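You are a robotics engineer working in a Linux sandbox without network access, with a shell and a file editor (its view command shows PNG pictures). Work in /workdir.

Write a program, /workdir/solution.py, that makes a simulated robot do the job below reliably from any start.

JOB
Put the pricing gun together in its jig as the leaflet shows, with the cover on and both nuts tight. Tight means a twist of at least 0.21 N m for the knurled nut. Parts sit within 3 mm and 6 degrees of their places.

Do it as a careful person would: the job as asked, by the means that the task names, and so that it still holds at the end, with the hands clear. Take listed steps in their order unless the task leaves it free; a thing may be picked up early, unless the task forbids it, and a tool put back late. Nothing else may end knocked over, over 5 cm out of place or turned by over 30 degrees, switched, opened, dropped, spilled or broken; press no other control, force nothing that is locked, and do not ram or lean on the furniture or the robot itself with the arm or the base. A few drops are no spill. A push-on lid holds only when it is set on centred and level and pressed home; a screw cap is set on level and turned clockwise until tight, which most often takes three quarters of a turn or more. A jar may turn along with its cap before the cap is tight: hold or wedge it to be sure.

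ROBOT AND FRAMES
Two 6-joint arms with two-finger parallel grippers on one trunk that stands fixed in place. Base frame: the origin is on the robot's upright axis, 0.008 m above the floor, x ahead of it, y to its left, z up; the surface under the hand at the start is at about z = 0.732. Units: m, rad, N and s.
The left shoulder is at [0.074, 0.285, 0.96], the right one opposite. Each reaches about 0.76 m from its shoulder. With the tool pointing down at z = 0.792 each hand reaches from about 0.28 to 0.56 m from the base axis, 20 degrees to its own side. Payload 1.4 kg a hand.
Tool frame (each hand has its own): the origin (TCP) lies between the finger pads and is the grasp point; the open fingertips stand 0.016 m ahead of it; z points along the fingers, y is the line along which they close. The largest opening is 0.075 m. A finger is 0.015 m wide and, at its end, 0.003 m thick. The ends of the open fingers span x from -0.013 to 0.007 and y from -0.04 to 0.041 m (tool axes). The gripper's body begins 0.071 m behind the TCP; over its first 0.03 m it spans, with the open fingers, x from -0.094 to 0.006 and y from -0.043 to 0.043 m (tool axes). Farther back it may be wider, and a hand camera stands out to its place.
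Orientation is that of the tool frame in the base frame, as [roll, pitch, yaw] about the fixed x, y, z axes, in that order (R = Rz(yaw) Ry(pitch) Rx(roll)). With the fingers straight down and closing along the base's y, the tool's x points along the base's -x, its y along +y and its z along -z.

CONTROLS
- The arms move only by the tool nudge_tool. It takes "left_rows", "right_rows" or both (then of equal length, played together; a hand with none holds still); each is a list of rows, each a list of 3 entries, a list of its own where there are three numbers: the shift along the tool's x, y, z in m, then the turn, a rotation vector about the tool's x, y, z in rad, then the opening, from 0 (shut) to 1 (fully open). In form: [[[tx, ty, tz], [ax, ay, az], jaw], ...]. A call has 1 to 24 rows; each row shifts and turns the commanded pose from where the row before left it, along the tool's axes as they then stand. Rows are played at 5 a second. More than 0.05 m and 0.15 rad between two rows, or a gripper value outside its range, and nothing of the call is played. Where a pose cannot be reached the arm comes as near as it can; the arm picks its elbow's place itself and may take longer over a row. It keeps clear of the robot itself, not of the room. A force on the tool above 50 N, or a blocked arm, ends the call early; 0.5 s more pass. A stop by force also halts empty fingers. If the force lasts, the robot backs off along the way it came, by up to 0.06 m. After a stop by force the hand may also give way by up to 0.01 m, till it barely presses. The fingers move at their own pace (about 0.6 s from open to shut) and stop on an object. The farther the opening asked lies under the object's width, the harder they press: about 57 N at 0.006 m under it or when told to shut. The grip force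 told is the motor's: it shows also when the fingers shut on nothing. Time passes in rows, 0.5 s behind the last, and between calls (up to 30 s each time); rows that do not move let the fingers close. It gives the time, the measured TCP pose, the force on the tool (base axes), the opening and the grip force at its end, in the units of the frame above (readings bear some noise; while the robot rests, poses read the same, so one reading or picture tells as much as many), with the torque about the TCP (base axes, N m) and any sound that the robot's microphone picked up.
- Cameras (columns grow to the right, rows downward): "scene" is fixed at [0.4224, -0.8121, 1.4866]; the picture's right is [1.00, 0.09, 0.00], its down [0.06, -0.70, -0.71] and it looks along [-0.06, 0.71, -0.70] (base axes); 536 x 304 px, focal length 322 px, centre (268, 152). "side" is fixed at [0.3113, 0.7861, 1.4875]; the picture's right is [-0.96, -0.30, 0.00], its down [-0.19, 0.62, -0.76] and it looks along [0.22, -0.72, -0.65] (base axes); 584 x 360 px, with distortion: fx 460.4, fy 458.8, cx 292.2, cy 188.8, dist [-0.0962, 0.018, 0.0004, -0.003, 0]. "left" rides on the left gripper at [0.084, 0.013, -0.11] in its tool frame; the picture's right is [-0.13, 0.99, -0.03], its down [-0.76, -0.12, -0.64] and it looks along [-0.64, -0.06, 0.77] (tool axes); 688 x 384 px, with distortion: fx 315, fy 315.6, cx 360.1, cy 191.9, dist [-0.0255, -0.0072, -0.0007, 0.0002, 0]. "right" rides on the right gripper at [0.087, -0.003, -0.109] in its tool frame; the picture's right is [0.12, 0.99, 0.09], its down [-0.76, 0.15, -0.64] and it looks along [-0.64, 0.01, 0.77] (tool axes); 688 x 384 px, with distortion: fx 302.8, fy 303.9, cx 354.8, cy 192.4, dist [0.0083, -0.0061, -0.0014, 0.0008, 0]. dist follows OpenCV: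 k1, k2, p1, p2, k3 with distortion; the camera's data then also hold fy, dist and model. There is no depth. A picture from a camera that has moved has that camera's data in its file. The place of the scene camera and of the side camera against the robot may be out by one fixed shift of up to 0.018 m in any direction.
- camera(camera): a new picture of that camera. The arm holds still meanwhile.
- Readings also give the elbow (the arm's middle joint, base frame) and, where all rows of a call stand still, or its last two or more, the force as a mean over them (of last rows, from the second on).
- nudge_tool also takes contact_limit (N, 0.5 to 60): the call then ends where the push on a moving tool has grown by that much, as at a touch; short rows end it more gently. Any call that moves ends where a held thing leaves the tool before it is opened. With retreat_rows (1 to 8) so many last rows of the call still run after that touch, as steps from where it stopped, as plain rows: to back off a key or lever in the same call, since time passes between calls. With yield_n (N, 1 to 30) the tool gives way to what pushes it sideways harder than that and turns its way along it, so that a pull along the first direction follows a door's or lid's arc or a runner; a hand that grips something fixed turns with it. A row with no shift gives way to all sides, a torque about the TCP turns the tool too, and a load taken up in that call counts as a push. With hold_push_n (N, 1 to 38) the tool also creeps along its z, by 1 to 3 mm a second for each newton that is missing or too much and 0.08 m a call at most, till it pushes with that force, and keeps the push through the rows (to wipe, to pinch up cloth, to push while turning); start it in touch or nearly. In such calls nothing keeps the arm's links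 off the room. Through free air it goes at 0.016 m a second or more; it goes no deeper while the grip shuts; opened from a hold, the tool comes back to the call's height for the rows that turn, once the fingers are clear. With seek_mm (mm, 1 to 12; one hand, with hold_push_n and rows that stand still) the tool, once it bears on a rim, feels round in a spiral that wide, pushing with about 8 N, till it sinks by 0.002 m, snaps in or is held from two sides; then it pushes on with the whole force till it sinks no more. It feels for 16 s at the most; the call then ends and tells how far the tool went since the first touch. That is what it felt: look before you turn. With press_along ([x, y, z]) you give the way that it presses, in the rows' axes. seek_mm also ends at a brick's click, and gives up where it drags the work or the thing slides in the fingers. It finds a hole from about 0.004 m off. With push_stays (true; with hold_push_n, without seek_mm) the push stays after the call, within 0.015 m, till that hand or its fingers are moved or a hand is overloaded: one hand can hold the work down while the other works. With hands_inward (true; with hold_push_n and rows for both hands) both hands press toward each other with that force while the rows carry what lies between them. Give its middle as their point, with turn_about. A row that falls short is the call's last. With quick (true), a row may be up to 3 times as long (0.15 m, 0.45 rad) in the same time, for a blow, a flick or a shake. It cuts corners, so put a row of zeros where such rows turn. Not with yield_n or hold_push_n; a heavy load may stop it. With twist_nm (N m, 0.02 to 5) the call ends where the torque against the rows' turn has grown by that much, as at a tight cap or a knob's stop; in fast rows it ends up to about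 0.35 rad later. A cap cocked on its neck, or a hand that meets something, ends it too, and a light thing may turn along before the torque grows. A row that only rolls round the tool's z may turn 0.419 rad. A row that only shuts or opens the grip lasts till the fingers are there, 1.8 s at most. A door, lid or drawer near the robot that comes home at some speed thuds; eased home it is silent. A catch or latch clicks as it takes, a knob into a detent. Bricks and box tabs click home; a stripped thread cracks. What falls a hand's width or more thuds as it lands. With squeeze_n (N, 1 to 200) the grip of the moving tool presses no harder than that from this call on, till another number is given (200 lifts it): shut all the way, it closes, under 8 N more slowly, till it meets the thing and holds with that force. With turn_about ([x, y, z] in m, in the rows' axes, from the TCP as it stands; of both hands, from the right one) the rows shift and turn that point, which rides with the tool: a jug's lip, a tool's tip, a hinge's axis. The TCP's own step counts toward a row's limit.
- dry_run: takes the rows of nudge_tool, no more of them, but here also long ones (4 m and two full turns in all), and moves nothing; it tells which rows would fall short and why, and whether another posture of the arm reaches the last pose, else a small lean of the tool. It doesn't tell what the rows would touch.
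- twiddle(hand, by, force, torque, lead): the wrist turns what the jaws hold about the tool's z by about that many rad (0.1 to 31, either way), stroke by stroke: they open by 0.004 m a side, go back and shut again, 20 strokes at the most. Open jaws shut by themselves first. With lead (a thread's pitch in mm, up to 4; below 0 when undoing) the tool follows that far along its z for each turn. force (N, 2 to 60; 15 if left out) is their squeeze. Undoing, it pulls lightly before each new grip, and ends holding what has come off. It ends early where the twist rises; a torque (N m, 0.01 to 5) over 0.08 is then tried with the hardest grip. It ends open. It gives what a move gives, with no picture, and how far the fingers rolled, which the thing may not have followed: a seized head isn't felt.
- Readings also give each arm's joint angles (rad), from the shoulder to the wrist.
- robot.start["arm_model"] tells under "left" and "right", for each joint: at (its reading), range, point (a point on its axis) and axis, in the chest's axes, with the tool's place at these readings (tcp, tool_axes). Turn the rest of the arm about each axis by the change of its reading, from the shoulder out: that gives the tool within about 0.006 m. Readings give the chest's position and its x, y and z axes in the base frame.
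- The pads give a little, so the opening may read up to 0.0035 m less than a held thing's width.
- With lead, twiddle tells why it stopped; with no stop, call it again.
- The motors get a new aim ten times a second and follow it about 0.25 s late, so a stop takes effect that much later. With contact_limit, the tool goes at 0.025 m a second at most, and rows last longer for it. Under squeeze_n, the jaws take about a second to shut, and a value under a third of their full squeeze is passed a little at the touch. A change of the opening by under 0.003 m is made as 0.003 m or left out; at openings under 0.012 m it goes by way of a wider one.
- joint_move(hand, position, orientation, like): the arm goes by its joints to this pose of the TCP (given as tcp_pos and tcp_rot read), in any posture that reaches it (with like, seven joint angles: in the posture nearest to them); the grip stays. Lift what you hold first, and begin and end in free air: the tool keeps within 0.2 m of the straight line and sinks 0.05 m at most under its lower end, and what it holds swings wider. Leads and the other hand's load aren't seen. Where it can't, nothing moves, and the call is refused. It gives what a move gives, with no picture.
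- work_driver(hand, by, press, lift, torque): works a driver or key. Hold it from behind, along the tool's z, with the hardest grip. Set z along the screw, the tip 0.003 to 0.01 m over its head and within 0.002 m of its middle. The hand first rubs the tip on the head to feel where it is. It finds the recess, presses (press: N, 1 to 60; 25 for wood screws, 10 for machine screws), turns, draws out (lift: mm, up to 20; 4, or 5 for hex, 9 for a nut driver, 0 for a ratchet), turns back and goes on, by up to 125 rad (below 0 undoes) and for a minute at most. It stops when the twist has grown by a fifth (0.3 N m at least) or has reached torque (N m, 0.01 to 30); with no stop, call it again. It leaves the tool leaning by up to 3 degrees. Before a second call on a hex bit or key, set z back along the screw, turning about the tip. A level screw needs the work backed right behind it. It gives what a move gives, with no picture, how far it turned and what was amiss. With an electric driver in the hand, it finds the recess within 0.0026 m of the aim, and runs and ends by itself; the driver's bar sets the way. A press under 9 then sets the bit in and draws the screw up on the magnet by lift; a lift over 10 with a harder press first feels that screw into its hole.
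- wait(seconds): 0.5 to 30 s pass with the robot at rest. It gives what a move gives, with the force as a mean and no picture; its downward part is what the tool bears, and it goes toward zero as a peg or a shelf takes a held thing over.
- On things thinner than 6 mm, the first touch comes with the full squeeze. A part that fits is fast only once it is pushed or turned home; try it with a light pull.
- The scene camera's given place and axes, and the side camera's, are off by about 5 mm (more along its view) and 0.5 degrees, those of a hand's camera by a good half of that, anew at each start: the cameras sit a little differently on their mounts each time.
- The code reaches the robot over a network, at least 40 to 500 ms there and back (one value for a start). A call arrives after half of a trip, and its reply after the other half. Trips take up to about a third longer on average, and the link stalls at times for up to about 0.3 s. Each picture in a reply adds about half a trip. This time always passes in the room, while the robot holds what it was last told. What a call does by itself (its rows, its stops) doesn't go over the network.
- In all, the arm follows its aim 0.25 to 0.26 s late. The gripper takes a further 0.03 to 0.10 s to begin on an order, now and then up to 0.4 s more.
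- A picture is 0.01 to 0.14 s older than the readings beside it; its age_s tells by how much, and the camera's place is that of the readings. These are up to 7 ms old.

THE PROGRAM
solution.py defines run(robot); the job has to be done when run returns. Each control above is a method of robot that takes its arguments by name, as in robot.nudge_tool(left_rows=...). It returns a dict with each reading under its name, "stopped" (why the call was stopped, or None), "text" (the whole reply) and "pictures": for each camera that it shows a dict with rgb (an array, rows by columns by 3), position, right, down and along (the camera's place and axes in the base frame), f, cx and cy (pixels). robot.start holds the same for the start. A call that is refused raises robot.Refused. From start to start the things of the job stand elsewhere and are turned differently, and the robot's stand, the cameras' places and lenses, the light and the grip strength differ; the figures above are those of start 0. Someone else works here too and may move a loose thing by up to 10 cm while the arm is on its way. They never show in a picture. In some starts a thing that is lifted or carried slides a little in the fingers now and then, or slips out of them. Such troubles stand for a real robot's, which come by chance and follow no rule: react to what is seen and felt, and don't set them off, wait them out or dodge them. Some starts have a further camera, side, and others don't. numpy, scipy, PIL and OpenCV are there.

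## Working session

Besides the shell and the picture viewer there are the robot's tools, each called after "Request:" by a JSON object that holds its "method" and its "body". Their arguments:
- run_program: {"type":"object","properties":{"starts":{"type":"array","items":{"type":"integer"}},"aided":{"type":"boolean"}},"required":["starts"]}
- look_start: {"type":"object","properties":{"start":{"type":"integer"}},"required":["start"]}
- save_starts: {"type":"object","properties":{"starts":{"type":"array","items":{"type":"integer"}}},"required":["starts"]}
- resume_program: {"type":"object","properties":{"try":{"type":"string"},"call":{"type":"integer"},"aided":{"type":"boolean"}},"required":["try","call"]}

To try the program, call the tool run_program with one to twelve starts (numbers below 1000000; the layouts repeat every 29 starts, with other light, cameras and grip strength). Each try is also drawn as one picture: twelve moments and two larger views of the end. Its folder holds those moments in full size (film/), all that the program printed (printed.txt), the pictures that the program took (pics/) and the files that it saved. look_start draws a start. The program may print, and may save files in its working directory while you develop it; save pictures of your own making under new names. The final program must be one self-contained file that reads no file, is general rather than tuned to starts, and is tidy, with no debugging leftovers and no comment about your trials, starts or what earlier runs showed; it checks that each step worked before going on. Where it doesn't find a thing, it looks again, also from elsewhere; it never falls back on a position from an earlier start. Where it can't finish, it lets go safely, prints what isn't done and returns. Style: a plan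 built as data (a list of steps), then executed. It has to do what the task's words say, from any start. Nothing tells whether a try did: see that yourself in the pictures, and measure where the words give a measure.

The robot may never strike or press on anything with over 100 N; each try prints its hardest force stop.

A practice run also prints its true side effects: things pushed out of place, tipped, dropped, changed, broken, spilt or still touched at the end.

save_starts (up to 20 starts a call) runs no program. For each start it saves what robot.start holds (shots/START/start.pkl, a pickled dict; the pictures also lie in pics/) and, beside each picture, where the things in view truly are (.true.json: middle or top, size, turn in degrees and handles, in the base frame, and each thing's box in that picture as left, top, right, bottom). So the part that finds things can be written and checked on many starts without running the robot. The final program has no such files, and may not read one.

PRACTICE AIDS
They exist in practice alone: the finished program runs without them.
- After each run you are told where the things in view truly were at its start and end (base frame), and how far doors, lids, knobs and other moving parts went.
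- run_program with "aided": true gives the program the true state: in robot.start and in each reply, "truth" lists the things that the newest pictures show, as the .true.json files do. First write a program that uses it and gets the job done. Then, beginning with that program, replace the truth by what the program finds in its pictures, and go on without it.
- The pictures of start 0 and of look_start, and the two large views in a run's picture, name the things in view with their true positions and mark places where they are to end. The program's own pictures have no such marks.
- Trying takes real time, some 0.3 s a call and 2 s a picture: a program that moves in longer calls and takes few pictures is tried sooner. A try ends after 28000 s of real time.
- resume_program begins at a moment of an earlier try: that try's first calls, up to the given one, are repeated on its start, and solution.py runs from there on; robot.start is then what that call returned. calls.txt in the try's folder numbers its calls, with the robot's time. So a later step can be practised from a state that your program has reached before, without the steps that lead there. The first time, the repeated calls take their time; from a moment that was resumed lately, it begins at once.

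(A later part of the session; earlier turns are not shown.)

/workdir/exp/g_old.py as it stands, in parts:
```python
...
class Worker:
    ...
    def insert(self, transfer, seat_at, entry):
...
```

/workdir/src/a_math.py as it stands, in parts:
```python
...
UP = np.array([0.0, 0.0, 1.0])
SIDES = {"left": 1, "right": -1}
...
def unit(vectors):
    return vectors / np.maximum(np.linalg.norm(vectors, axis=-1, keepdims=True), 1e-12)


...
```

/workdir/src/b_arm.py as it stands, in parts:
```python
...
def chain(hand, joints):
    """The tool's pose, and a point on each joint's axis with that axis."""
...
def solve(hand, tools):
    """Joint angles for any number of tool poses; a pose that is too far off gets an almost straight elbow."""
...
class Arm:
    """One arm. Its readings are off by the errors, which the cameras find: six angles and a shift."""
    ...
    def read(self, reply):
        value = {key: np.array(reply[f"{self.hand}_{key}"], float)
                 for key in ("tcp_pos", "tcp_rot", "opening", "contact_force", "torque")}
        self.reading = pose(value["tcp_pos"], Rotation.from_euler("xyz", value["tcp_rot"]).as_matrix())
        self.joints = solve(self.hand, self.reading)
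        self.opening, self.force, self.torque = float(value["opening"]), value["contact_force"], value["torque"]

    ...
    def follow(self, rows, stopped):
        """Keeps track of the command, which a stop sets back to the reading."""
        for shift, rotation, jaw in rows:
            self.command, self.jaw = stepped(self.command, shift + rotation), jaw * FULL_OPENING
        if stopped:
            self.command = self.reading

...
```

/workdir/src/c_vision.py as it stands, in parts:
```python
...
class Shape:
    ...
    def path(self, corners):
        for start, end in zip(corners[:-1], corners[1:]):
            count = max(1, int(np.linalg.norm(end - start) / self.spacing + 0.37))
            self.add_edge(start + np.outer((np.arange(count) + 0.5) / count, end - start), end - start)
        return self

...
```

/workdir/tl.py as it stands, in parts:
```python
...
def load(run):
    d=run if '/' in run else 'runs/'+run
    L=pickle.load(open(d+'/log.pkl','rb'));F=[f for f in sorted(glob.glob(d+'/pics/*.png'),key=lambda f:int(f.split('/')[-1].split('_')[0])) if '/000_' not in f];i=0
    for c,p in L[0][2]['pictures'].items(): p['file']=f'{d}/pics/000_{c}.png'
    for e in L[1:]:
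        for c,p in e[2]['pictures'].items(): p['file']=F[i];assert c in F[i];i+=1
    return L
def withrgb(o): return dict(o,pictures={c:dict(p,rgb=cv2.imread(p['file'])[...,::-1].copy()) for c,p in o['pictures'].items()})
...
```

```bash
cd /workdir && ls runs/015_start60 && grep -E "swing|TIGHT|strokes| aim|STEP" runs/015_start60/dbg.txt | cut -c1-170 | head -150
```

```text
calls.txt
dbg.txt
film
film.png
log.pkl
pics
printed.txt
solution.py
state0.pkl
state103.pkl
state124.pkl
state158.pkl
state196.pkl
state231.pkl
state255.pkl
state26.pkl
state346.pkl
state56.pkl
state593.pkl
state86.pkl
0 STEP find the jig and the parts 0.0
26 STEP lay the nuts ready 35.5
56 STEP fit the print head 94.4
86 STEP fit the ink roller 127.6
103 STEP fit the feed wheel 146.4
124 STEP fit the label roll 169.7
158 STEP fit the guide roller 215.3
196 STEP fit the trigger 264.8
231 STEP put the cover on 307.3
255 STEP screw on the nut at the head 346.4
273 strokes left 210.0 5.0
276  aim [-1.19 -0.64 -0.71] True
281  swing 3.67 True open -0.49 twist 0.09 [ 7.  -1.7  0.6] [-0.14  1.53  0.67  0.09  0.92 -0.67]
282  swing 0.0 True open 16.61 twist -0.09 [-2.4  0.3  0.9] [ 1.29  1.38  1.38 -0.08  0.25  0.19]
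284  aim [-0.07  1.01 -0.11] True
285  swing 3.67 True open -0.59 twist 0.1 [ 6.7 -0.7 -0.2] [-0.6   0.61  1.51  0.06  1.04 -1.  ]
286  swing 0.0 True open 16.41 twist -0.02 [ 8.1 -0.9 -0.3] [ 2.74  2.46  1.13 -0.08 -0.04  0.27]
288  swing 3.67 True open -0.59 twist 0.1 [ 9.5 -2.1  0.4] [-1.96  0.15  1.57 -0.02  0.63 -0.56]
289  swing 0.0 True open 16.41 twist -0.06 [ 6.9 -1.5 -2. ] [ 0.33 -0.32  0.93 -0.16 -0.2   0.1 ]
291  swing 3.67 True open -0.69 twist 0.07 [-6.2  1.8  0. ] [-3.28 -0.73  2.15  0.24  0.46 -0.79]
292  swing 0.0 True open 16.31 twist 0.01 [ 9.8 -2.1 -1. ] [ 1.38  0.62 -0.17  0.31  0.25  0.24]
294  swing 3.67 True open -0.59 twist 0.09 [ 8.  -1.6  0.3] [-2.45  0.3   0.22 -0.17  0.86 -0.39]
295  swing 0.0 True open 16.41 twist -0.03 [ 9.1 -3.4 -0.7] [ 0.55  0.06 -0.28 -0.15  0.03  0.27]
297  aim [-0.81  0.03  0.25] True
298  swing 3.67 True open -0.69 twist 0.07 [ 6.3 -1.   0.1] [-3.17 -0.03  1.05 -0.12  0.75 -0.4 ]
299  swing 0.0 True open 16.31 twist -0.03 [ 9.5 -1.3 -1. ] [ 1.06 -0.69 -0.83  0.03 -0.15  0.37]
301  swing 3.67 True open -0.59 twist 0.07 [-3.4  2.1 -0.1] [-2.49 -0.28  0.05  0.23  0.74 -0.39]
302  swing 0.0 True open 16.41 twist 0.01 [ 9.9 -1.6 -1.6] [-0.47  0.   -0.5   0.02 -0.15  0.2 ]
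304  swing 3.67 True open -0.69 twist 0.07 [10.6 -2.9  0.9] [-2.99  0.26 -0.17  0.03  0.74 -0.11]
305  swing 0.0 True open 16.31 twist -0.02 [ 6.9 -1.  -1.2] [ 0.41 -0.55 -0.49 -0.1  -0.15  0.08]
307  swing 3.67 True open -0.59 twist 0.09 [ 4.4 -1.4  0.4] [-2.85  0.21  0.29  0.12  0.86 -0.34]
308  swing 0.0 True open 16.41 twist -0.03 [ 9.  -2.8 -2.5] [ 0.07 -0.62  0.21  0.3   0.01  0.12]
310  aim [-1.78 -0.13  0.06] True
312  swing 0.15 True open -0.99 twist 0.09 [ 6.6 -2.  -0.2] [-0.81 -0.85  0.13  0.28  0.1  -0.21]
313  swing 0.55 True open -0.99 twist 0.03 [-9.2  1.7 -0.1] [-0.06 -0.99  0.21  0.01  0.19 -0.49]
314  swing 0.95 True open -0.99 twist 0.03 [-10.7   2.6   0.4] [ 0.04 -1.69 -0.47 -0.32  0.28 -0.44]
315  swing 1.35 True open -0.99 twist 0.06 [-12.   3.   0.] [-0.88 -1.79 -0.71 -0.24  0.27 -0.82]
316  swing 1.75 True open -0.99 twist 0.08 [-10.6   3.6  -0.2] [-1.29 -1.65 -0.47 -0.02  0.46 -0.86]
317  swing 2.15 True open -1.09 twist 0.1 [-2.3  1.8  0. ] [-1.97 -1.25  0.24 -0.23  0.62 -0.98]
318  swing 2.55 True open -1.09 twist 0.07 [ 7.6 -1.6  0.4] [-2.05 -1.32 -0.15 -0.25  0.66 -0.66]
319  swing 2.95 True open -1.09 twist 0.06 [ 4.  -2.   0.5] [-2.17 -0.3   0.34 -0.23  0.78 -0.71]
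320  swing 3.35 True open -1.09 twist 0.05 [10.6 -3.   1.7] [-2.3   0.53 -0.24 -0.43  0.75 -0.69]
321  swing 3.67 True open -1.09 twist 0.05 [11.6 -1.8 -0.4] [-1.82  1.22  0.1   0.08  1.05 -0.78]
322  swing 0.0 True open 16.01 twist -0.06 [ 8.2 -1.9 -2.3] [ 1.17 -0.7  -1.24 -0.08 -0.15  0.32]
324  aim [-1.9   0.16  0.29] True
326  swing 0.4 True open -0.99 twist 0.04 [-10.2   1.    0.5] [ 1.04 -0.58  0.06 -0.04 -0.05 -0.2 ]
327  swing 0.8 True open -0.99 twist 0.09 [ 6.  -1.7 -0.3] [ 0.2  -1.54 -0.86 -0.19  0.3  -0.44]
328  swing 1.2 True open -0.99 twist 0.09 [-2.7 -0.8  0.6] [-0.26 -2.13 -1.1  -0.34  0.62 -0.58]
329  swing 1.6 True open -0.99 twist 0.08 [ 4.4 -0.4 -0.7] [-1.19 -2.01 -1.11  0.09  0.81 -0.85]
330  swing 2.0 True open -0.99 twist 0.06 [-11.    3.1   1. ] [-1.15 -1.73  0.29  0.04  0.84 -0.73]
331  swing 2.4 True open -0.99 twist 0.08 [ 6.7 -1.2 -0.3] [-2.   -0.62 -0.41 -0.24  0.97 -0.91]
332  swing 2.8 True open -0.99 twist 0.06 [ 0.5  0.7 -0.7] [-1.92 -0.54  0.06 -0.09  1.29 -0.85]
333  swing 3.2 True open -0.99 twist 0.08 [ 3.7 -0.5  1.9] [-2.18  0.08 -0.18  0.05  1.04 -0.83]
334  swing 3.6 True open -0.99 twist 0.04 [2.1 0.6 0. ] [-1.92  0.33 -0.3  -0.11  1.2  -0.66]
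335  swing 0.0 True open 16.01 twist -0.04 [ 9.5 -1.9 -1.8] [ 0.29 -0.55 -0.45  0.13  0.24  0.01]
337  aim [-1.94  0.04  0.15] True
339  swing 0.4 True open -0.79 twist -0.02 [-10.9   2.6  -0.3] [ 0.74 -0.8   0.56  0.01  0.   -0.31]
340  swing 0.8 True open -0.79 twist 0.11 [ 0.8 -0.7 -0.1] [ 0.27 -1.63 -0.4  -0.2   0.41 -0.67]
341  swing 1.2 True open -0.79 twist 0.16 [-5.5  1.2  0.2] [-0.31 -1.75 -0.29 -0.2   0.74 -1.67]
342  swing 1.6 True open -0.79 twist 0.36 [-2.8  1.   0.6] [-1.25 -2.18 -0.6  -0.14  0.61 -2.96]
343  swing 1.75 True open -0.79 twist 0.45 [-10.5   2.6   0.2] [-1.58 -2.08 -0.04 -0.08  0.9  -3.14]
344  swing 1.9 True open -0.79 twist 0.6 [-6.5  1.1  0.5] [-1.69 -2.09  0.33 -0.23  0.85 -3.79]
344 TIGHT [ 0.08  0.04 -0.02  0.11  0.16  0.36  0.45  0.6 ]
346 STEP screw on the nut at the handle 491.9
493 strokes left 130.0 35.0
496  aim [ 1.57 -0.35  1.32] True
500  swing 2.27 True open -0.59 twist 0.13 [-10.1   3.7   1. ] [-6.81  4.74 -2.66 -1.13  1.33  0.4 ]
501  swing 0.0 True open 16.31 twist -0.09 [-9.9  6.5  1. ] [-2.69 -0.11 -0.16  0.04  0.45 -0.21]
503  aim [ 0.57 -0.82  1.59] True
504  swing 2.27 True open -0.49 twist 0.12 [-11.3   3.2  -0.4] [-4.81  4.45 -0.1  -1.22  0.88  0.43]
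505  swing 0.0 True open 15.51 twist -0.12 [-10.5   7.7   1.2] [-2.69 -1.08 -0.23  0.53 -0.04 -0.39]
507  swing 2.27 True open -0.09 twist 0.17 [-11.4   3.1   0.4] [-5.93  3.66 -1.96 -1.38  0.59  0.37]
508  swing 0.0 True open 16.01 twist -0.17 [-9.6  7.7  1.2] [-2.83 -2.39 -1.45  0.65 -0.1  -0.29]
510  swing 2.27 True open -0.69 twist 0.07 [ 2.7 -0.6  0.3] [-8.05  4.8  -4.67 -1.74  0.26  0.12]
511  swing 0.0 True open 16.31 twist -0.15 [-9.3  7.5  0.3] [-3.44 -3.87 -1.86  0.65 -0.24 -0.61]
513  swing 2.27 True open -0.59 twist 0.17 [-13.5   4.4   2.1] [-4.65  5.11 -1.64 -1.55  0.71  0.14]
514  swing 0.0 True open 16.31 twist -0.12 [-11.6   8.7  -0.2] [ 0.12  1.67  1.3  -0.11  0.09 -0.23]
516  aim [ 0.73 -1.19  1.46] True
517  swing 2.27 True open -0.49 twist 0.18 [-12.5   3.4   1.5] [-4.79  5.24 -1.92 -1.27  0.3   0.27]
518  swing 0.0 True open 16.61 twist -0.19 [-9.5  7.8  0.7] [-1.82 -3.01 -2.05  0.77 -0.08 -0.63]
520  swing 2.27 True open -0.39 twist 0.06 [ 2.  -1.3 -0.7] [-0.15  0.26  1.17 -0.73  0.59 -0.54]
521  swing 0.0 True open 15.71 twist -0.2 [-8.7  6.5  1.4] [-5.21 -6.91 -4.75  0.99 -0.52 -0.93]
523  swing 2.27 True open -0.19 twist 0.12 [-9.5  3.5  1.9] [-5.23  5.08 -1.17 -1.    0.52  0.56]
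524  swing 0.0 True open 15.71 twist -0.19 [-9.7  7.4  1.5] [-4.4  -2.78 -0.64  0.62 -0.54 -0.78]
526  swing 2.27 True open -0.39 twist 0.15 [-11.4   4.3   0.9] [-6.    5.01 -1.92 -1.37  0.42  0.22]
527  swing 0.0 True open 15.61 twist -0.03 [ 3.2 -2.  -0.9] [-6.86 -5.02 -2.54  1.15 -0.28 -1.05]
529  aim [ 0.86 -1.43  1.39] True
530  swing 2.27 True open -0.79 twist 0.16 [-11.    2.6   1. ] [-5.88  4.94 -2.34 -1.32  0.3   0.36]
531  swing 0.0 True open 16.21 twist -0.15 [-8.8  8.4  0.8] [-3.23 -4.55 -2.47  0.92 -0.39 -0.8 ]
533  swing 2.27 True open -0.79 twist 0.16 [-11.1   3.    0.1] [-5.8   4.25 -2.05 -1.47  0.54  0.09]
534  swing 0.0 True open 16.21 twist -0.15 [-9.3  7.3  0.1] [-2.99 -2.7  -2.31  0.77 -0.19 -0.62]
536  swing 2.27 True open -0.49 twist 0.01 [ 8.7 -2.3  0.5] [-2.64  3.09 -1.65 -1.33  0.72 -0.5 ]
537  swing 0.0 True open 16.61 twist 0.0 [ 1.3 -1.3 -0.3] [-4.16 -4.47 -1.73  0.69 -0.26 -0.8 ]
539  swing 2.27 True open -0.39 twist 0.11 [-3.6  1.   1.4] [-8.51  5.02 -4.47 -1.3  -0.1   0.39]
540  swing 0.0 True open 15.61 twist -0.0 [ 1.1 -2.2  0.1] [-6.1  -5.31 -2.35  1.06 -0.6  -1.31]
542  aim [ 1.03 -1.5   1.54] True
543  swing 2.27 True open -0.49 twist 0.17 [-10.8   3.3   1. ] [-8.34  4.64 -3.99 -1.46 -0.27  0.1 ]
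544  swing 0.0 True open 15.51 twist -0.2 [-8.4  7.9  0. ] [-3.54 -4.78 -3.35  0.76 -0.79 -0.81]
546  swing 2.27 True open -0.69 twist 0.18 [-11.3   2.8   1.3] [-5.39  4.74 -2.12 -1.47  0.31  0.08]
547  swing 0.0 True open 16.31 twist -0.2 [-9.3  8.   0.6] [-2.63 -4.09 -1.86  0.83 -0.27 -0.85]
550  swing 0.15 True open -0.99 twist 0.19 [ 8.4 -7.9  1.4] [-1.3  -0.4   0.12 -0.28 -0.48 -0.62]
551  swing 0.3 True open -0.99 twist 0.07 [ 4.4 -3.8  1.1] [-1.37 -0.56  0.7  -0.81 -0.37 -0.88]
552  swing 0.45 True open -0.99 twist 0.12 [ 3.4 -2.8  1. ] [-1.59 -0.38  0.7  -0.87 -0.2  -1.04]
553  swing 0.85 True open -0.99 twist 0.15 [ 4.2 -3.7  2.3] [-1.88 -1.07  0.79 -0.57 -0.04 -0.83]
554  swing 1.25 True open -0.99 twist 0.12 [ 4.1 -2.1 -1.6] [-1.25  0.44  0.88 -0.57  0.36 -0.79]
555  swing 1.65 True open -0.99 twist 0.14 [-9.2  3.1  1.7] [-0.48  0.28  1.72 -0.43  0.45 -0.5 ]
556  swing 2.05 True open -0.99 twist 0.16 [-10.8   3.7   0.3] [-1.45 -0.66  2.6  -0.17  0.83 -0.3 ]
557  swing 2.27 True open -0.99 twist 0.15 [-11.6   3.7  -0.1] [-1.89  2.33  1.6  -0.5   0.82 -0.39]
558  swing 0.0 True open 16.01 twist -0.17 [-10.9   7.2   0.7] [-0.67 -2.41 -1.41  0.42 -0.23 -0.37]
560  aim [ 0.93 -2.44  1.72] True
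562  swing 0.4 True open -0.79 twist 0.19 [ 7.1 -5.6  0.2] [ 0.63 -0.49  0.6  -0.58  0.07 -0.46]
563  swing 0.55 True open -0.79 twist 0.1 [-1.6  1.2  3.9] [ 0.16  0.86  2.03 -0.96  0.23 -0.91]
564  swing 0.7 True open -0.79 twist 0.07 [ 2.5 -1.8  1.6] [ 0.36 -0.18  1.62 -0.9   0.44 -0.78]
565  swing 1.1 True open -0.79 twist 0.12 [ 5.4 -4.1  0.4] [ 0.15 -0.17  1.34 -0.67  0.69 -0.51]
566  swing 1.5 True open -0.79 twist 0.15 [-6.5  3.5 -0.1] [ 1.04  0.16  2.1  -0.54  0.83 -0.32]
567  swing 1.9 True open -0.79 twist 0.13 [-7.6  2.3  0.1] [ 0.64 -0.19  2.   -0.14  1.05 -0.42]
568  swing 2.27 True open -0.79 twist 0.09 [ 1.7 -1.   0.1] [-3.12  3.87 -0.57 -1.12  0.99  0.25]
569  swing 0.0 True open 16.21 twist -0.15 [-8.   7.6  1.5] [-3.43 -4.08 -2.29  0.87 -0.27 -0.81]
571  aim [ 0.67 -2.15  1.49] True
573  swing 0.4 True open -1.19 twist 0.13 [ 8.2 -5.3  0.8] [-2.23 -0.71 -1.63 -0.42  0.01 -0.55]
574  swing 0.8 True open -1.19 twist 0.17 [ 1.1 -1.2  4.8] [-2.   -0.53 -0.52 -0.55  0.66 -0.57]
575  swing 1.2 True open -1.19 twist 0.17 [-4.6  1.5  2.9] [-1.66  0.58 -0.36 -0.67  0.57 -0.73]
576  swing 1.35 True open -1.19 twist 0.09 [ 0.7 -0.8 -0.3] [-1.72 -0.54 -0.55 -0.48  0.39 -0.36]
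577  swing 1.5 True open -1.19 twist 0.12 [-9.3  5.   2. ] [-1.72 -1.6   0.38 -0.54  0.71 -0.46]
578  swing 1.9 True open -1.19 twist 0.18 [-11.3   4.4   0.5] [-1.04  0.34  0.14 -0.37  0.94 -0.42]
579  swing 2.05 True open -1.19 twist 0.01 [ 7.2 -2.6  0.6] [-1.51  1.17 -0.73 -0.47  1.12 -0.4 ]
580  swing 2.2 True open -1.19 twist 0.01 [ 9.9 -2.1  0.5] [-2.21  1.49 -0.45 -0.35  1.29 -0.3 ]
581  swing 0.0 True open 15.81 twist -0.09 [-10.4   8.2   1.4] [-4.57 -1.83 -0.83  0.65 -0.24 -0.62]
583  aim [ 1.37 -3.02  1.79] True
585  swing 0.4 True open -1.29 twist 0.12 [-2.1  0.7  3.3] [-1.91  0.32 -0.27 -0.96 -0.22 -0.72]
586  swing 0.8 True open -1.29 twist 0.14 [ 1.5 -1.2  3.5] [-1.79  0.04  0.1  -0.65  0.02 -0.72]
587  swing 1.2 True open -1.29 twist 0.1 [-8.5  3.4  1.2] [-1.33 -1.33  0.5  -0.57  0.46 -0.58]
588  swing 1.6 True open -1.29 twist 0.27 [ 3.3 -1.2 -0.9] [-1.81 -1.62  0.19 -0.79  0.83 -0.76]
589  swing 1.75 True open -1.29 twist 0.33 [-7.8  1.4  1.7] [-0.56 -0.36 -0.38 -0.53  1.15 -1.38]
590  swing 1.9 True open -1.39 twist 0.34 [-8.4  2.4  1. ] [-0.63 -0.79  0.3  -0.66  1.16 -1.8 ]
591  swing 2.05 True open -1.39 twist 0.48 [-11.8   2.8   0.4] [-1.04 -1.37  0.64 -0.55  1.05 -1.97]
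591 TIGHT [0.01 0.12 0.14 0.1  0.27 0.33 0.34 0.48]
593 STEP take the hands clear 782.6
```

```bash
cd /workdir && grep -E "TRY|WIG|plan|TROUBLE| home" runs/015_start60/dbg.txt | cut -c1-150; grep -E "TRIAL" runs/017_start36/dbg.txt | cut -c1-170 | head -40
```

```text
26 plan nut right -5.11 0.46 True
41 plan nut left 5.0 0.18 False
41 plan nut left 44.92 6.04 True
56 plan nut left 20.0 3.63 False
56 plan print head left 4.99 0.5 False
66 TROUBLE the fingers did not close on the print head
66 plan print head left 14.6 2.54 False
82  TRY print head [0. 0.] miss [-0.42  0.42  7.28] lag [-3.07  0.53  0.96] [-8.4  2.2  0.6]
84  home 0.52 lag [-3.07  0.35  4.77] [-7.1  1.6  3.6]
86 plan ink roller left 4.99 1.64 False
99  TRY ink roller [0. 0.] miss [-0.93  0.13  9.4 ] lag [ 1.85 -1.75  3.35] [-1.1  0.2  0.3]
101  home -0.18 lag [ 1.55 -1.74  3.95] [-0.4 -0.7  1. ]
103 plan feed wheel left 15.0 1.46 False
120  TRY feed wheel [0. 0.] miss [-1.06 -0.17  8.86] lag [ 2.7  -1.91  3.81] [ 0.6 -0.5  1.5]
122  home 0.34 lag [ 2.64 -2.47  4.28] [-1.8  0.4  2.6]
124 plan label roll right 15.12 0.33 True
138 plan label roll left 10.0 0.65 False
154  TRY label roll [0. 0.] miss [ 1.54 -0.59  9.19] lag [-0.87 -1.65  3.16] [-1.8  0.7 -0.2]
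156  home 1.29 lag [ 0.27 -1.63  6.73] [3.6 0.1 2.4]
158 plan guide roller right 45.07 6.69 True
173 plan guide roller left 10.0 2.0 False
192  TRY guide roller [0. 0.] miss [-0.96 -0.09 10.91] lag [ 1.28 -3.44  4.4 ] [ 5.7 -1.4 -0.7]
194  home -0.4 lag [ 1.01 -3.04  4.18] [ 7.3 -1.7 -0.1]
196 plan trigger left 9.85 1.42 True
213 plan trigger left 5.0 2.52 False
227  TRY trigger [0. 0.] miss [ 0.36  0.47 11.23] lag [-0.19 -2.7   0.5 ] [-6.3  1.3  0.5]
229  home 0.3 lag [ 0.46 -2.87  4.67] [-0.9  0.   0.9]
231 plan cover left 14.9 2.92 False
251  TRY cover [0. 0.] miss [2.53 2.68 9.71] lag [-1.35 -1.62 -0.82] [ 4.5 -1.5 -0.1]
253  home 1.22 lag [-1.08 -0.92  7.44] [ 8.4 -3.6  1.9]
255 plan nut left 5.0 0.19 False
269  TRY nut [0. 0.] miss [-0.03  1.3   2.88] lag [ 0.33 -3.77  9.41] [ 3.3 -0.6  2. ]
271  WIG nut [0. 0.] miss [-1.97 -0.52  6.4 ] lag [ 3.18 -3.54  6.36] [10.8 -3.1  1.5]
346 plan nut left 20.0 3.6 False
363  TRY nut [0. 0.] miss [-1.18  1.41 -0.94] lag [ 2.18 -2.56  8.78] [ 3.4 -1.5  3.5]
365  WIG nut [0. 0.] miss [-1.64  1.63 -0.85] lag [ 4.24 -3.35  8.85] [ 4.3 -1.7  2.6]
375  TRY nut [0. 0.] miss [ 0.19  1.65 -0.65] lag [ 1.72 -8.37 13.04] [ 2.7 -2.3  5.3]
377  WIG nut [0. 0.] miss [-2.73  1.7  -0.85] lag [ 4.72 -9.79 13.66] [ 4.8 -2.7  5. ]
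387  TRY nut [1.5 0. ] miss [-1.62  5.02 -0.85] lag [ 2.01 -5.67 14.56] [ 1.3 -0.7  5.7]
389  WIG nut [1.5 0. ] miss [-2.17  5.34 -0.89] lag [ 3.39 -8.67 15.36] [ 8.3 -4.9  4.2]
399  TRY nut [-1.5  0. ] miss [-1.29  1.49 -0.83] lag [ 1.75 -3.7   9.38] [ 8.3 -4.4  0.7]
401  WIG nut [-1.5  0. ] miss [-1.39  1.44 -0.81] lag [ 4.52 -5.02  9.05] [ 5.7 -2.3  3. ]
411  TRY nut [0.  1.5] miss [-3.17 -1.1  -0.97] lag [ 3.57 -5.19 13.98] [ 5.1 -3.6  5.6]
413  WIG nut [0.  1.5] miss [-3.41 -0.85 -0.93] lag [ 6.31 -5.56 14.03] [ 5.9 -2.8  3.7]
423  TRY nut [ 0.  -1.5] miss [-1.64  3.51 -0.72] lag [ 1.34 -7.38 12.09] [-7.8  3.2  4.4]
425  WIG nut [ 0.  -1.5] miss [-2.08  3.32 -0.76] lag [ 3.81 -8.92 13.06] [ 5.3 -3.5  3.3]
426 TROUBLE the nut does not go on
432 plan nut left 20.0 6.11 False
447  TRY nut [0. 0.] miss [-1.8   0.22 -0.62] lag [ 0.33 -5.87 12.71] [ 2.7 -1.7  3.9]
449  WIG nut [0. 0.] miss [-2.96  0.39 -0.57] lag [ 3.14 -6.38 12.92] [11.5 -5.1  2.9]
459  TRY nut [0. 0.] miss [-2.11  1.9  -0.56] lag [ 2.94 -1.84 12.42] [-9.8  5.   2.4]
461  WIG nut [0. 0.] miss [-2.23  1.84 -0.49] lag [ 4.79 -4.73 12.97] [ 4.8 -2.2  4.2]
471  TRY nut [1.5 0. ] miss [-4.29  1.31 -0.55] lag [ 0.86 -5.93 11.06] [-11.6   5.2   2.7]
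473  WIG nut [1.5 0. ] miss [-5.26  1.23 -0.4 ] lag [ 4.57 -6.99 11.65] [ 4.8 -2.3  3.2]
479  TRY nut [-1.5  0. ] miss [-0.64  2.54 -0.36] lag [ 2.32 -2.    9.52] [ 3.7 -0.9  5.4]
481  WIG nut [-1.5  0. ] miss [-0.68  2.75 -0.47] lag [ 4.53 -4.19 10.16] [ 4.3 -3.3  2.8]
489  TRY nut [0.  1.5] miss [ 0.37 -1.63  0.66] lag [-0.95 -2.9  10.81] [-1.4 -0.6  2.1]
491  WIG nut [0.  1.5] miss [ 0.72 -1.    3.49] lag [-1.47 -2.96  8.96] [ 4.7 -3.4  2.6]
41 TRIAL A IN err [-3.  -1.1] lag [ 3. -1.  6.] [-0.5 -0.9  2.8] [ 0.1 -1.1  5.6]
49 TRIAL B IN err [-1.8 -1.8] lag [0. 3. 5.] [-4.1 -1.   0.3] [4.4 7.5 6.5]
57 TRIAL C no err [-0.2 -1.9] lag [0. 1. 5.] [-1.8 -3.9 -0.6] [-2.8 -2.6 -0.6]
65 TRIAL D IN err [ 0.4 -0.7] lag [-0.  2.  7.] [-1.9  0.1  1.3] [ 0.4 -0.7  2.6] [-1.3  0.   3.8]
69 TRIAL A IN err [-0.1  1.5] lag [ 1. -1. -0.] [ 0.8 -0.8  6.9]
75 TRIAL B IN err [-1.6 -0.2] lag [3. 0. 4.] [ 0.7 -1.4  2.1] [8.3 3.9 5. ]
83 TRIAL C no err [-1.2 -1.7] lag [0. 3. 8.] [-2.4  0.5 -2.2] [-4.5 -3.7 -1.7]
93 TRIAL D no err [-2.9  0.2] lag [ 2. -1. -0.] [-0.8 -1.1  2.3] [-3.7 -2.7 -7.9] [ -2.5  -1.8 -11. ] [-3.1 -3.1 -9.5]
103 TRIAL A IN err [-3.8 -2.1] lag [3. 1. 8.] [-1.4 -1.3  2.4] [-1.2 -0.6  4.2]
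113 TRIAL B IN err [-3.5 -1.7] lag [3. 0. 5.] [-6.  -2.1  0.3] [8.4 5.3 7.5]
121 TRIAL C no err [-2.9 -1.6] lag [1. 2. 6.] [-3.   0.9  0.2] [-6.1  0.6 -0.4]
127 TRIAL D IN err [-0.6  1.1] lag [ 1.  0. -2.] [1.9 1.7 3.3]
135 TRIAL A IN err [-1.4 -2. ] lag [ 5.  4. 13.] [-0.2 -4.2 -1.7] [-2.7 -7.6  5.4]
143 TRIAL B IN err [-2.2 -1.2] lag [0. 2. 5.] [-2.8  1.2 -0.9] [ 0.7  4.9 10.3]
151 TRIAL C no err [-0.6 -0.3] lag [2. 0. 5.] [ 0.2 -2.7  1.9] [-2.3 -2.6  2.4]
159 TRIAL D IN err [-3.  -1.8] lag [3. 2. 8.] [-0.6 -2.5  0.3] [-1.1 -1.9  3.2]
165 TRIAL A IN err [-1. -1.] lag [3. 1. 7.] [-2.7 -2.8  4. ]
173 TRIAL B no err [-0.1 -1.4] lag [1. 1. 6.] [ 1.9 -2.8  0.9] [-2.5 -1.4 -0.5]
181 TRIAL C no err [-0.6 -1.3] lag [2. 2. 7.] [-1.4 -3.7  1.6] [-0.2 -3.1  1.1]
193 TRIAL D no err [-2.1 -1.4] lag [2. 3. 9.] [-1.9 -3.9 -0.2] [-2.1 -0.9  1.1] [-2.  -2.5  2.6] [-3.  -0.5  2.3]
199 TRIAL A IN err [-2.3 -2.4] lag [3. 3. 9.] [-2.3  0.1  2.7] [-2.  -1.4  3.3]
205 TRIAL B no err [-1.7  0.4] lag [ 3.  2. 10.] [-1.2 -2.1 -2.1] [-3.4 -2.6 -0.4]
211 TRIAL C no err [-1.  -0.8] lag [ 1.  0. -1.] [ 1.5 -1.   0.2] [ -2.9  -3.8 -10.6]
221 TRIAL D no err [-1.3 -4.4] lag [ 2.  4. 10.] [-3.7 -4.1 -3. ] [-3.5 -0.9 -1. ] [-1.9 -3.6 -1.3] [-3.9 -0.3 -0.8]
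227 TRIAL A no err [-1.6 -1.1] lag [1. 2. 7.] [-4.  -0.5  2.9] [-5.  -1.6 -1. ]
233 TRIAL B no err [-0.7 -0.6] lag [2. 2. 6.] [-0.3  1.9 -0.1] [-5.4 -2.  -4.3]
239 TRIAL C no err [-2.5 -1.3] lag [2. 1. 3.] [-0.  -0.7 -1.9] [ -2.5  -3.8 -12.6]
251 TRIAL D no err [-0.8 -1.1] lag [2. 3. 8.] [-0.4 -3.6  1.8] [-2.4 -0.4  2. ] [-0.7 -5.   1.9] [-4.  -0.3  2. ]
259 TRIAL A no err [-1.9 -2.2] lag [ 3.  1. 10.] [-3.3 -4.3  1.1] [-2.8 -0.2  1.4]
269 TRIAL B no err [-1.4 -2.2] lag [1. 4. 8.] [-3.8 -1.7  0.2] [-3.4 -0.3  1. ]
277 TRIAL C no err [-1.6 -1.6] lag [3. 1. 8.] [ 0.9 -1.3 -1.4] [-2.1 -2.6 -2.1]
289 TRIAL D no err [-0.2 -0.6] lag [1. 3. 8.] [-2.1 -2.2  1.1] [-2.7 -1.5  1.7] [-0.4 -2.3  2.4] [-2.9 -0.3  2.2]
293 TRIAL A IN err [-0.8 -0. ] lag [ 1. -0.  1.] [1.  1.7 3.3]
299 TRIAL B no err [-0.5 -3.4] lag [0. 2. 6.] [-0.9 -0.9 -1. ] [-3.2 -0.3 -4.1]
305 TRIAL C no err [-3.  -0.5] lag [3. 1. 8.] [-1.1  1.1 -1.1] [-2.4 -3.7 -1.6]
317 TRIAL D no err [-2.5 -2.2] lag [2. 4. 9.] [-4.7 -1.  -0.7] [-1.6 -1.6  0.6] [-2.9 -1.9  0.4] [-0.7 -2.2 -0.2]
```

```bash
cd /workdir && cat exp/fric.py exp/track.py; nproc; free -g | head -2
```

```text
import sys,re; sys.path.insert(0,'.')
from lib import *
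from scipy.optimize import least_squares
_orig=Arm.follow
Arm.follow=lambda s,rows,st:_orig(s,[[np.round(r[0],4).tolist(),np.round(r[1],4).tolist(),r[2]] for r in rows],st)
def data(run,hand,upto=10**9):
    L=load(run);arm=Arm(hand,withrgb(L[0][2]));out=[]
    free=set()
    for l in open('runs/'+run+'/dbg.txt'):
        w=l.split()
        if len(w)>1 and w[1] in('hover','sight'): free.add(int(w[0])-1)
        if len(w)>1 and w[1]=='at': free.add(int(w[0]))
    for k,e in enumerate(L[:upto]):
        if e[0]!='nudge_tool': continue
        if 'twist_nm' in e[1]: break
        rows=e[1].get(hand+'_rows');c0,r0=arm.command,arm.reading;arm.read(e[2])
        if not rows: continue
        if bool(e[2].get('stopped')) or 'out of reach' in e[2]['text']: break
        arm.follow(rows,False)
        if k in free or k<27: out.append((k,len(rows),c0,r0,arm.command,arm.reading,np.array(e[2][hand+'_joint angles'])))
    return out
if __name__=='__main__':
  for run in sys.argv[1:]:
    for hand in SIDES:
        d=data(run,hand)
        if len(d)<15: continue
        C0,R0,C,R=(np.array([x[i] for x in d]) for i in (2,3,4,5));q,q0=solve(hand,R),solve(hand,R0);O=pose([.45,0,.8])
        Dm=lambda p:stepped(O,p[:6])@inverse(O)
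        dc=solve(hand,C)-solve(hand,C0);dq=q-q0;sg=np.sign(dq);big=np.abs(dq)>.012;short=np.array([x[1]<6 for x in d])[:,None]
        def res(p): return (solve(hand,Dm(p)@C)-q-sg*p[6:12]*np.where(short,1,p[12]))
        f=least_squares(lambda p:np.r_[res(p)[big]*1e3,p[:6]*100],np.r_[np.zeros(6),JOINT_LAG,1],loss='soft_l1',f_scale=3);r=res(f.x)
        print(run,hand,len(d),'D',(f.x[:6]*1e3).round(1),'lag',(f.x[6:12]*1e3).round(1),'long %.1f'%f.x[12],'sd',np.array([r[big[:,j],j].std()*1e3 for j in range(6)]).round(1))
import sys; sys.path.insert(0,'.')
sys.path.insert(0,'exp')
from fric import *
def track(run,a,b,hand):
    L=load(run);r=Replay(run);arm=Arm(hand,r.start);prev=None
    for k,e in enumerate(L):
        if e[0]!='nudge_tool': continue
        rows=e[1].get(hand+'_rows');arm.read(e[2])
        if rows: arm.follow(rows,bool(e[2].get('stopped')) or 'out of reach' in e[2]['text'])
        q=solve(hand,arm.command)
        if a<=k<=b and rows: print(k,len(rows),'q',arm.joints.round(2),'dcmd',((q-prev[0])*1e3).round().astype(int),'dq',((arm.joints-prev[1])*1e3).round().astype(int),'ahead',((q-arm.joints)*1e3).round().astype(int),'z%.1f'%((arm.reading-arm.command)[2,3]*1e3))
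        prev=q,arm.joints
track(sys.argv[1],int(sys.argv[2]),int(sys.argv[3]),sys.argv[4])
2
               total        used        free      shared  buff/cache   available
Mem:               3           0           3           0           0           3
```

```bash
cd /workdir && export OMP_NUM_THREADS=1 OPENBLAS_NUM_THREADS=1 && cat > exp/stiff.py <<'E'
import sys; sys.path.insert(0,'.')
from lib import *
def data(run,hand):
    L=load(run);arm=Arm(hand,withrgb(L[0][2]));out=[]
    for k,e in enumerate(L):
        if e[0]!='nudge_tool': continue
        rows=e[1].get(hand+'_rows');arm.read(e[2])
        if not rows: continue
        if bool(e[2].get('stopped')) or 'out of reach' in e[2]['text']: break
        arm.follow([[np.round(r[0],4).tolist(),np.round(r[1],4).tolist(),r[2]] for r in rows],False)
        T,P,A=chain(hand,arm.joints);tau=np.cross(A,T[:3,3]-P)@arm.force+A@arm.torque
        out.append(np.r_[k,arm.joints-solve(hand,arm.command),tau,arm.joints])
    return np.array(out)
if __name__=='__main__':
  for run in sys.argv[1:]:
    for hand in SIDES:
        d=data(run,hand)
        if len(d)<30: continue
        print(run,hand,len(d))
        for j in range(6):
            A=np.c_[d[:,7+j],np.ones(len(d))];c=np.linalg.lstsq(A,d[:,1+j],rcond=None)[0]
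            print('  j',j,'kp %.1f'%(1/c[0]),'offset mrad %.2f'%(c[1]*1e3),'res mrad %.2f'%((A@c-d[:,1+j]).std()*1e3),'spread %.2f'%(d[:,1+j].std()*1e3))
E
python exp/stiff.py 017_start36 017_start48 016_start33 016_start60
```

```text
017_start36 right 160
  j 0 kp 418.6 offset mrad 1.26 res mrad 2.35 spread 2.45
  j 1 kp 560.7 offset mrad -1.21 res mrad 9.62 spread 9.73
  j 2 kp 622.5 offset mrad 1.10 res mrad 6.84 spread 7.29
  j 3 kp -848.3 offset mrad 2.40 res mrad 7.35 spread 7.49
  j 4 kp -180.4 offset mrad 3.37 res mrad 3.90 spread 3.93
  j 5 kp 96.2 offset mrad 0.45 res mrad 3.29 spread 3.35
017_start48 left 146
  j 0 kp 618.1 offset mrad -1.48 res mrad 2.33 spread 2.38
  j 1 kp 2302.9 offset mrad -1.18 res mrad 9.40 spread 9.42
  j 2 kp 662.3 offset mrad 3.05 res mrad 9.32 spread 9.79
  j 3 kp -1115.5 offset mrad -1.34 res mrad 7.25 spread 7.41
  j 4 kp 330.4 offset mrad -2.24 res mrad 3.93 spread 3.94
  j 5 kp 51.6 offset mrad -0.96 res mrad 3.32 spread 3.52
016_start33 right 208
  j 0 kp 497.3 offset mrad 0.48 res mrad 3.09 spread 3.15
  j 1 kp 855.2 offset mrad 13.30 res mrad 12.12 spread 12.20
  j 2 kp 458.3 offset mrad 2.05 res mrad 10.00 spread 10.89
  j 3 kp -513.8 offset mrad 10.13 res mrad 8.21 spread 8.82
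  j 4 kp 29.3 offset mrad 8.82 res mrad 6.29 spread 7.45
  j 5 kp 36.8 offset mrad -3.39 res mrad 4.56 spread 4.91
016_start60 left 201
  j 0 kp 678.7 offset mrad 0.39 res mrad 2.55 spread 2.59
  j 1 kp -1590.4 offset mrad 3.58 res mrad 9.87 spread 9.90
  j 2 kp 892.5 offset mrad 8.17 res mrad 14.65 spread 14.87
  j 3 kp -1486.1 offset mrad -6.75 res mrad 10.47 spread 10.57
  j 4 kp 123.4 offset mrad 4.62 res mrad 5.08 spread 5.15
  j 5 kp 74.1 offset mrad -2.77 res mrad 3.85 spread 3.98
```

```bash
cd /workdir && export OMP_NUM_THREADS=1 OPENBLAS_NUM_THREADS=1 && cat > exp/stiff2.py <<'E'
import sys; sys.path.insert(0,'.')
from lib import *
def data(run,hand):
    L=load(run);arm=Arm(hand,withrgb(L[0][2]));out=[];q0=arm.joints
    for k,e in enumerate(L):
        if e[0]!='nudge_tool': continue
        rows=e[1].get(hand+'_rows');arm.read(e[2])
        if not rows: continue
        if bool(e[2].get('stopped')) or 'out of reach' in e[2]['text']: print('stop',k);break
        arm.follow([[np.round(r[0],4).tolist(),np.round(r[1],4).tolist(),r[2]] for r in rows],False)
        T,P,A=chain(hand,arm.joints);J=np.cross(A,T[:3,3]-P);u=unit((T[:3,3]-P[0])*[1,1,0]);w=np.cross(UP,u)
        if a<=k<=b: print(k,len(rows),'lag',((arm.joints-solve(hand,arm.command))*1e3).round().astype(int),'dq',((arm.joints-q0)*1e3).round().astype(int),'F r,t,z %.1f %.1f %.1f'%(arm.force@u,arm.force@w,arm.force[2]),'Tw %.2f'%(arm.torque@w),'tau',(J@arm.force+A@arm.torque).round(2)[1:4],'Jz',J[1:4,2].round(2),'Jr',(J[1:4]@u).round(2))
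        q0=arm.joints
a,b=int(sys.argv[3]),int(sys.argv[4]);data(*sys.argv[1:3])
E
python exp/stiff2.py 017_start36 right 30 110
```

```text
31 3 lag [ 6 -9  4 -1  5  2] dq [ -3  35  32 -58  -5 -10] F r,t,z -8.3 0.1 1.7 Tw -0.07 tau [0.56 2.18 1.63] Jz [-0.54 -0.32 -0.1 ] Jr [-0.19 -0.34 -0.22]
32 1 lag [ 4 -6  0  0  4  3] dq [-1  3 -3  2 -1  1] F r,t,z -3.4 0.6 0.6 Tw -0.02 tau [0.29 0.93 0.69] Jz [-0.54 -0.32 -0.1 ] Jr [-0.19 -0.34 -0.23]
34 15 lag [  0 -12  20 -13   2   1] dq [ 671   94 -442  344   38   64] F r,t,z -13.9 -0.1 -0.3 Tw -0.05 tau [1.83 3.57 3.1 ] Jz [-0.58 -0.35 -0.1 ] Jr [-0.12 -0.25 -0.22]
36 3 lag [ 0  2  6 -3  3 -7] dq [   8  -10  157 -152   -3    5] F r,t,z 11.4 -0.0 -1.0 Tw 0.08 tau [-1.13 -2.88 -2.38] Jz [-0.57 -0.34 -0.1 ] Jr [-0.16 -0.29 -0.22]
38 5 lag [ -3 -12   5  -3  -2  -6] dq [  3  26 -16 -15  -3   2] F r,t,z -9.2 -0.3 1.5 Tw -0.03 tau [0.62 2.13 1.88] Jz [-0.57 -0.34 -0.1 ] Jr [-0.16 -0.29 -0.22]
40 24 lag [ 0 -7  5 -4  5 -3] dq [-2  9 -8  3  4 -1] F r,t,z -4.4 -0.5 0.5 Tw -0.04 tau [0.41 1.08 0.9 ] Jz [-0.57 -0.34 -0.1 ] Jr [-0.17 -0.29 -0.22]
42 1 lag [-3  9 11 -8  3 -4] dq [ -3  -9 -19  46  -2  -1] F r,t,z -2.1 0.4 -2.5 Tw -0.09 tau [1.68 1.36 0.62] Jz [-0.57 -0.34 -0.09] Jr [-0.16 -0.29 -0.23]
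44 1 lag [ 5  6  3 -2  8  2] dq [ -4 -15  17 -29  -3  -3] F r,t,z 12.8 1.1 -2.1 Tw 0.08 tau [-0.69 -2.85 -2.57] Jz [-0.57 -0.34 -0.1 ] Jr [-0.15 -0.28 -0.22]
46 4 lag [  5 -13  14 -13   4   5] dq [ -2  37 -49  27  -6   1] F r,t,z -11.9 -0.0 2.4 Tw 0.08 tau [0.63 2.65 2.54] Jz [-0.58 -0.34 -0.1 ] Jr [-0.16 -0.28 -0.22]
48 24 lag [ 0 -1  0 30  6 -1] dq [ 3 -1 10 31  6  0] F r,t,z -7.8 -1.2 0.3 Tw 0.00 tau [1.13 2.15 1.75] Jz [-0.57 -0.33 -0.09] Jr [-0.17 -0.29 -0.23]
50 1 lag [ 0 13  2 10  6 -2] dq [  0  -6 -22  24   0  -1] F r,t,z 3.9 -0.6 0.1 Tw 0.07 tau [-0.61 -1.06 -0.83] Jz [-0.57 -0.33 -0.09] Jr [-0.16 -0.28 -0.23]
52 1 lag [ 1 10 -6  4  3 -1] dq [  9 -18  31 -68   3   9] F r,t,z 13.2 -0.2 -1.5 Tw 0.09 tau [-1.06 -3.08 -2.69] Jz [-0.58 -0.35 -0.1 ] Jr [-0.15 -0.28 -0.22]
54 4 lag [  2 -14  17 -10   6   4] dq [ -3  19 -11   1   0  -1] F r,t,z -1.7 1.0 2.1 Tw -0.01 tau [-0.95 -0.24  0.17] Jz [-0.58 -0.34 -0.1 ] Jr [-0.16 -0.28 -0.22]
56 24 lag [ 0 -7  3 -3 -1 -2] dq [ -5 -10  18  -9  -8  -9] F r,t,z -3.7 0.0 0.4 Tw -0.03 tau [0.34 0.89 0.76] Jz [-0.58 -0.34 -0.1 ] Jr [-0.16 -0.29 -0.22]
58 1 lag [ 0  8 -3  4 -2 -3] dq [ -1  -4 -28  48  -1  -1] F r,t,z -0.8 -0.0 -2.1 Tw -0.04 tau [1.29 0.9  0.34] Jz [-0.57 -0.34 -0.09] Jr [-0.15 -0.28 -0.23]
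60 5 lag [  3 -10   1   6  -2   5] dq [ -4   2  35 -46   2  -3] F r,t,z -0.5 -0.1 1.5 Tw -0.01 tau [-0.79 -0.38 -0.05] Jz [-0.57 -0.34 -0.1 ] Jr [-0.16 -0.29 -0.22]
62 7 lag [  2 -10  12 -10   3   2] dq [  5  -1  13 -16   8   1] F r,t,z -12.7 0.1 1.5 Tw -0.08 tau [1.15 3.1  2.63] Jz [-0.57 -0.34 -0.1 ] Jr [-0.16 -0.29 -0.22]
64 7 lag [  0 -11  14  -7  -8   1] dq [ -2   7 -17  14 -12  -1] F r,t,z 6.5 0.6 -0.9 Tw 0.08 tau [-0.48 -1.5  -1.3 ] Jz [-0.57 -0.34 -0.1 ] Jr [-0.16 -0.29 -0.22]
66 1 lag [-1 10  7 -1 -9 -1] dq [ -1  -1 -33  55  -1  -1] F r,t,z -8.6 -0.3 -0.7 Tw -0.10 tau [1.65 2.55 1.9 ] Jz [-0.57 -0.34 -0.09] Jr [-0.16 -0.28 -0.23]
68 5 lag [-2  7 -6  6 -3 -1] dq [  7  -4  60 -86   8   7] F r,t,z 5.1 -1.0 -0.4 Tw 0.06 tau [-0.57 -1.31 -1.05] Jz [-0.57 -0.34 -0.1 ] Jr [-0.17 -0.29 -0.22]
70 1 lag [-3 13  0  3 -3 -1] dq [ -1 -16 -15  40   0   0] F r,t,z 1.1 -0.4 -1.7 Tw -0.04 tau [ 0.75  0.22 -0.13] Jz [-0.57 -0.34 -0.1 ] Jr [-0.16 -0.29 -0.22]
72 4 lag [-2 -3  1 -3 -3 -6] dq [  4   0  28 -41   2   0] F r,t,z 3.6 -0.6 0.3 Tw 0.01 tau [-0.75 -1.15 -0.83] Jz [-0.57 -0.34 -0.1 ] Jr [-0.16 -0.29 -0.22]
74 24 lag [  0 -13  19  25  -4  -3] dq [-4  2 -4 40 -3 -2] F r,t,z -5.4 0.0 0.7 Tw -0.01 tau [0.49 1.34 1.15] Jz [-0.57 -0.33 -0.09] Jr [-0.17 -0.29 -0.23]
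76 1 lag [-2  6 20  0 -5 -4] dq [ -2  -3 -22  17  -1   0] F r,t,z -9.3 -0.7 -1.1 Tw -0.03 tau [2.07 3.02 2.18] Jz [-0.57 -0.34 -0.09] Jr [-0.16 -0.29 -0.23]
78 1 lag [3 7 2 5 3 5] dq [ -8   1  -8 -11  -4  -6] F r,t,z -2.6 0.6 0.2 Tw -0.01 tau [0.27 0.65 0.54] Jz [-0.57 -0.34 -0.1 ] Jr [-0.16 -0.28 -0.22]
80 4 lag [  7 -13  11  -4   6   3] dq [  2  19 -20   0   3  -3] F r,t,z -12.9 -0.3 0.6 Tw -0.14 tau [1.58 3.32 2.7 ] Jz [-0.58 -0.34 -0.1 ] Jr [-0.16 -0.28 -0.22]
82 24 lag [ 3 -4 -6  4  3  0] dq [  5  14 -27  13   1   4] F r,t,z -5.5 0.3 0.0 Tw -0.04 tau [0.84 1.5  1.19] Jz [-0.58 -0.34 -0.1 ] Jr [-0.16 -0.28 -0.22]
84 1 lag [ 3 14 -1  3  3  0] dq [  0  -3 -23  48   1   0] F r,t,z -0.1 -0.7 -1.1 Tw -0.03 tau [0.63 0.39 0.11] Jz [-0.57 -0.34 -0.09] Jr [-0.15 -0.28 -0.23]
86 4 lag [-1  9 -4  4  4 -2] dq [  4 -27  93 -91   0   5] F r,t,z 6.7 -0.5 0.6 Tw 0.07 tau [-1.36 -2.08 -1.49] Jz [-0.57 -0.34 -0.1 ] Jr [-0.16 -0.29 -0.22]
88 7 lag [-1 -9  5 -6  1 -2] dq [ -5 -20  11 -11  -5  -3] F r,t,z -6.6 -0.5 0.5 Tw -0.04 tau [0.68 1.66 1.36] Jz [-0.57 -0.35 -0.1 ] Jr [-0.15 -0.29 -0.22]
90 7 lag [  1 -15   7  -3   5   2] dq [  0 -10  10  -1   2   1] F r,t,z -11.1 0.3 0.6 Tw -0.04 tau [1.29 2.92 2.36] Jz [-0.57 -0.35 -0.1 ] Jr [-0.15 -0.29 -0.22]
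92 7 lag [  2 -12   5  -4   6   3] dq [ 1  5 -6  1  0  0] F r,t,z -7.5 -0.5 1.6 Tw -0.04 tau [0.18 1.54 1.46] Jz [-0.57 -0.35 -0.1 ] Jr [-0.15 -0.29 -0.22]
94 1 lag [ 2  5  7 -3  6  4] dq [  0  -7 -27  55   0   1] F r,t,z 6.0 -0.1 -1.1 Tw -0.09 tau [-0.32 -1.38 -1.32] Jz [-0.57 -0.34 -0.1 ] Jr [-0.14 -0.28 -0.22]
96 2 lag [  0 -12  -4   6  -2   0] dq [  2   6   9 -22   3  -2] F r,t,z 0.0 -0.1 1.5 Tw 0.02 tau [-0.84 -0.5  -0.14] Jz [-0.57 -0.34 -0.1 ] Jr [-0.15 -0.28 -0.22]
98 1 lag [-1 -5 -1  9  0 -1] dq [  2   1  27 -16   1   4] F r,t,z 1.7 -0.1 -0.1 Tw 0.09 tau [-0.12 -0.37 -0.28] Jz [-0.57 -0.34 -0.1 ] Jr [-0.16 -0.29 -0.22]
100 3 lag [-1 -8 -7 13  1 -2] dq [  1  28 -21 -13   0   0] F r,t,z 1.5 -1.1 -0.7 Tw 0.02 tau [ 0.17 -0.18 -0.25] Jz [-0.57 -0.34 -0.1 ] Jr [-0.16 -0.29 -0.22]
102 24 lag [ 0 -9  4 -2  4 -5] dq [ -2   3   5 -11   2  -5] F r,t,z -8.0 -0.2 -0.3 Tw -0.02 tau [1.47 2.42 1.8 ] Jz [-0.57 -0.34 -0.1 ] Jr [-0.17 -0.29 -0.22]
104 1 lag [-3 10  3  5  4 -4] dq [ -3  -8 -27  60  -1   1] F r,t,z -0.2 0.3 -4.3 Tw -0.10 tau [2.38 1.41 0.35] Jz [-0.57 -0.34 -0.09] Jr [-0.16 -0.29 -0.23]
106 1 lag [  4  -8 -13   8   4   0] dq [ -4   9 -51   6  -9   0] F r,t,z -6.3 -0.5 0.7 Tw -0.04 tau [0.47 1.44 1.29] Jz [-0.58 -0.35 -0.1 ] Jr [-0.15 -0.27 -0.22]
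108 1 lag [  6   9 -10  11   3   5] dq [  3   0  33 -15   9  -1] F r,t,z 13.0 0.5 -1.4 Tw 0.05 tau [-1.17 -3.14 -2.73] Jz [-0.58 -0.34 -0.1 ] Jr [-0.16 -0.28 -0.22]
110 4 lag [-2 -4 -7  2  1 -3] dq [ -1  46 -69  36  -4   2] F r,t,z -11.9 -0.4 1.3 Tw 0.00 tau [1.18 2.86 2.56] Jz [-0.58 -0.34 -0.1 ] Jr [-0.16 -0.28 -0.23]
```

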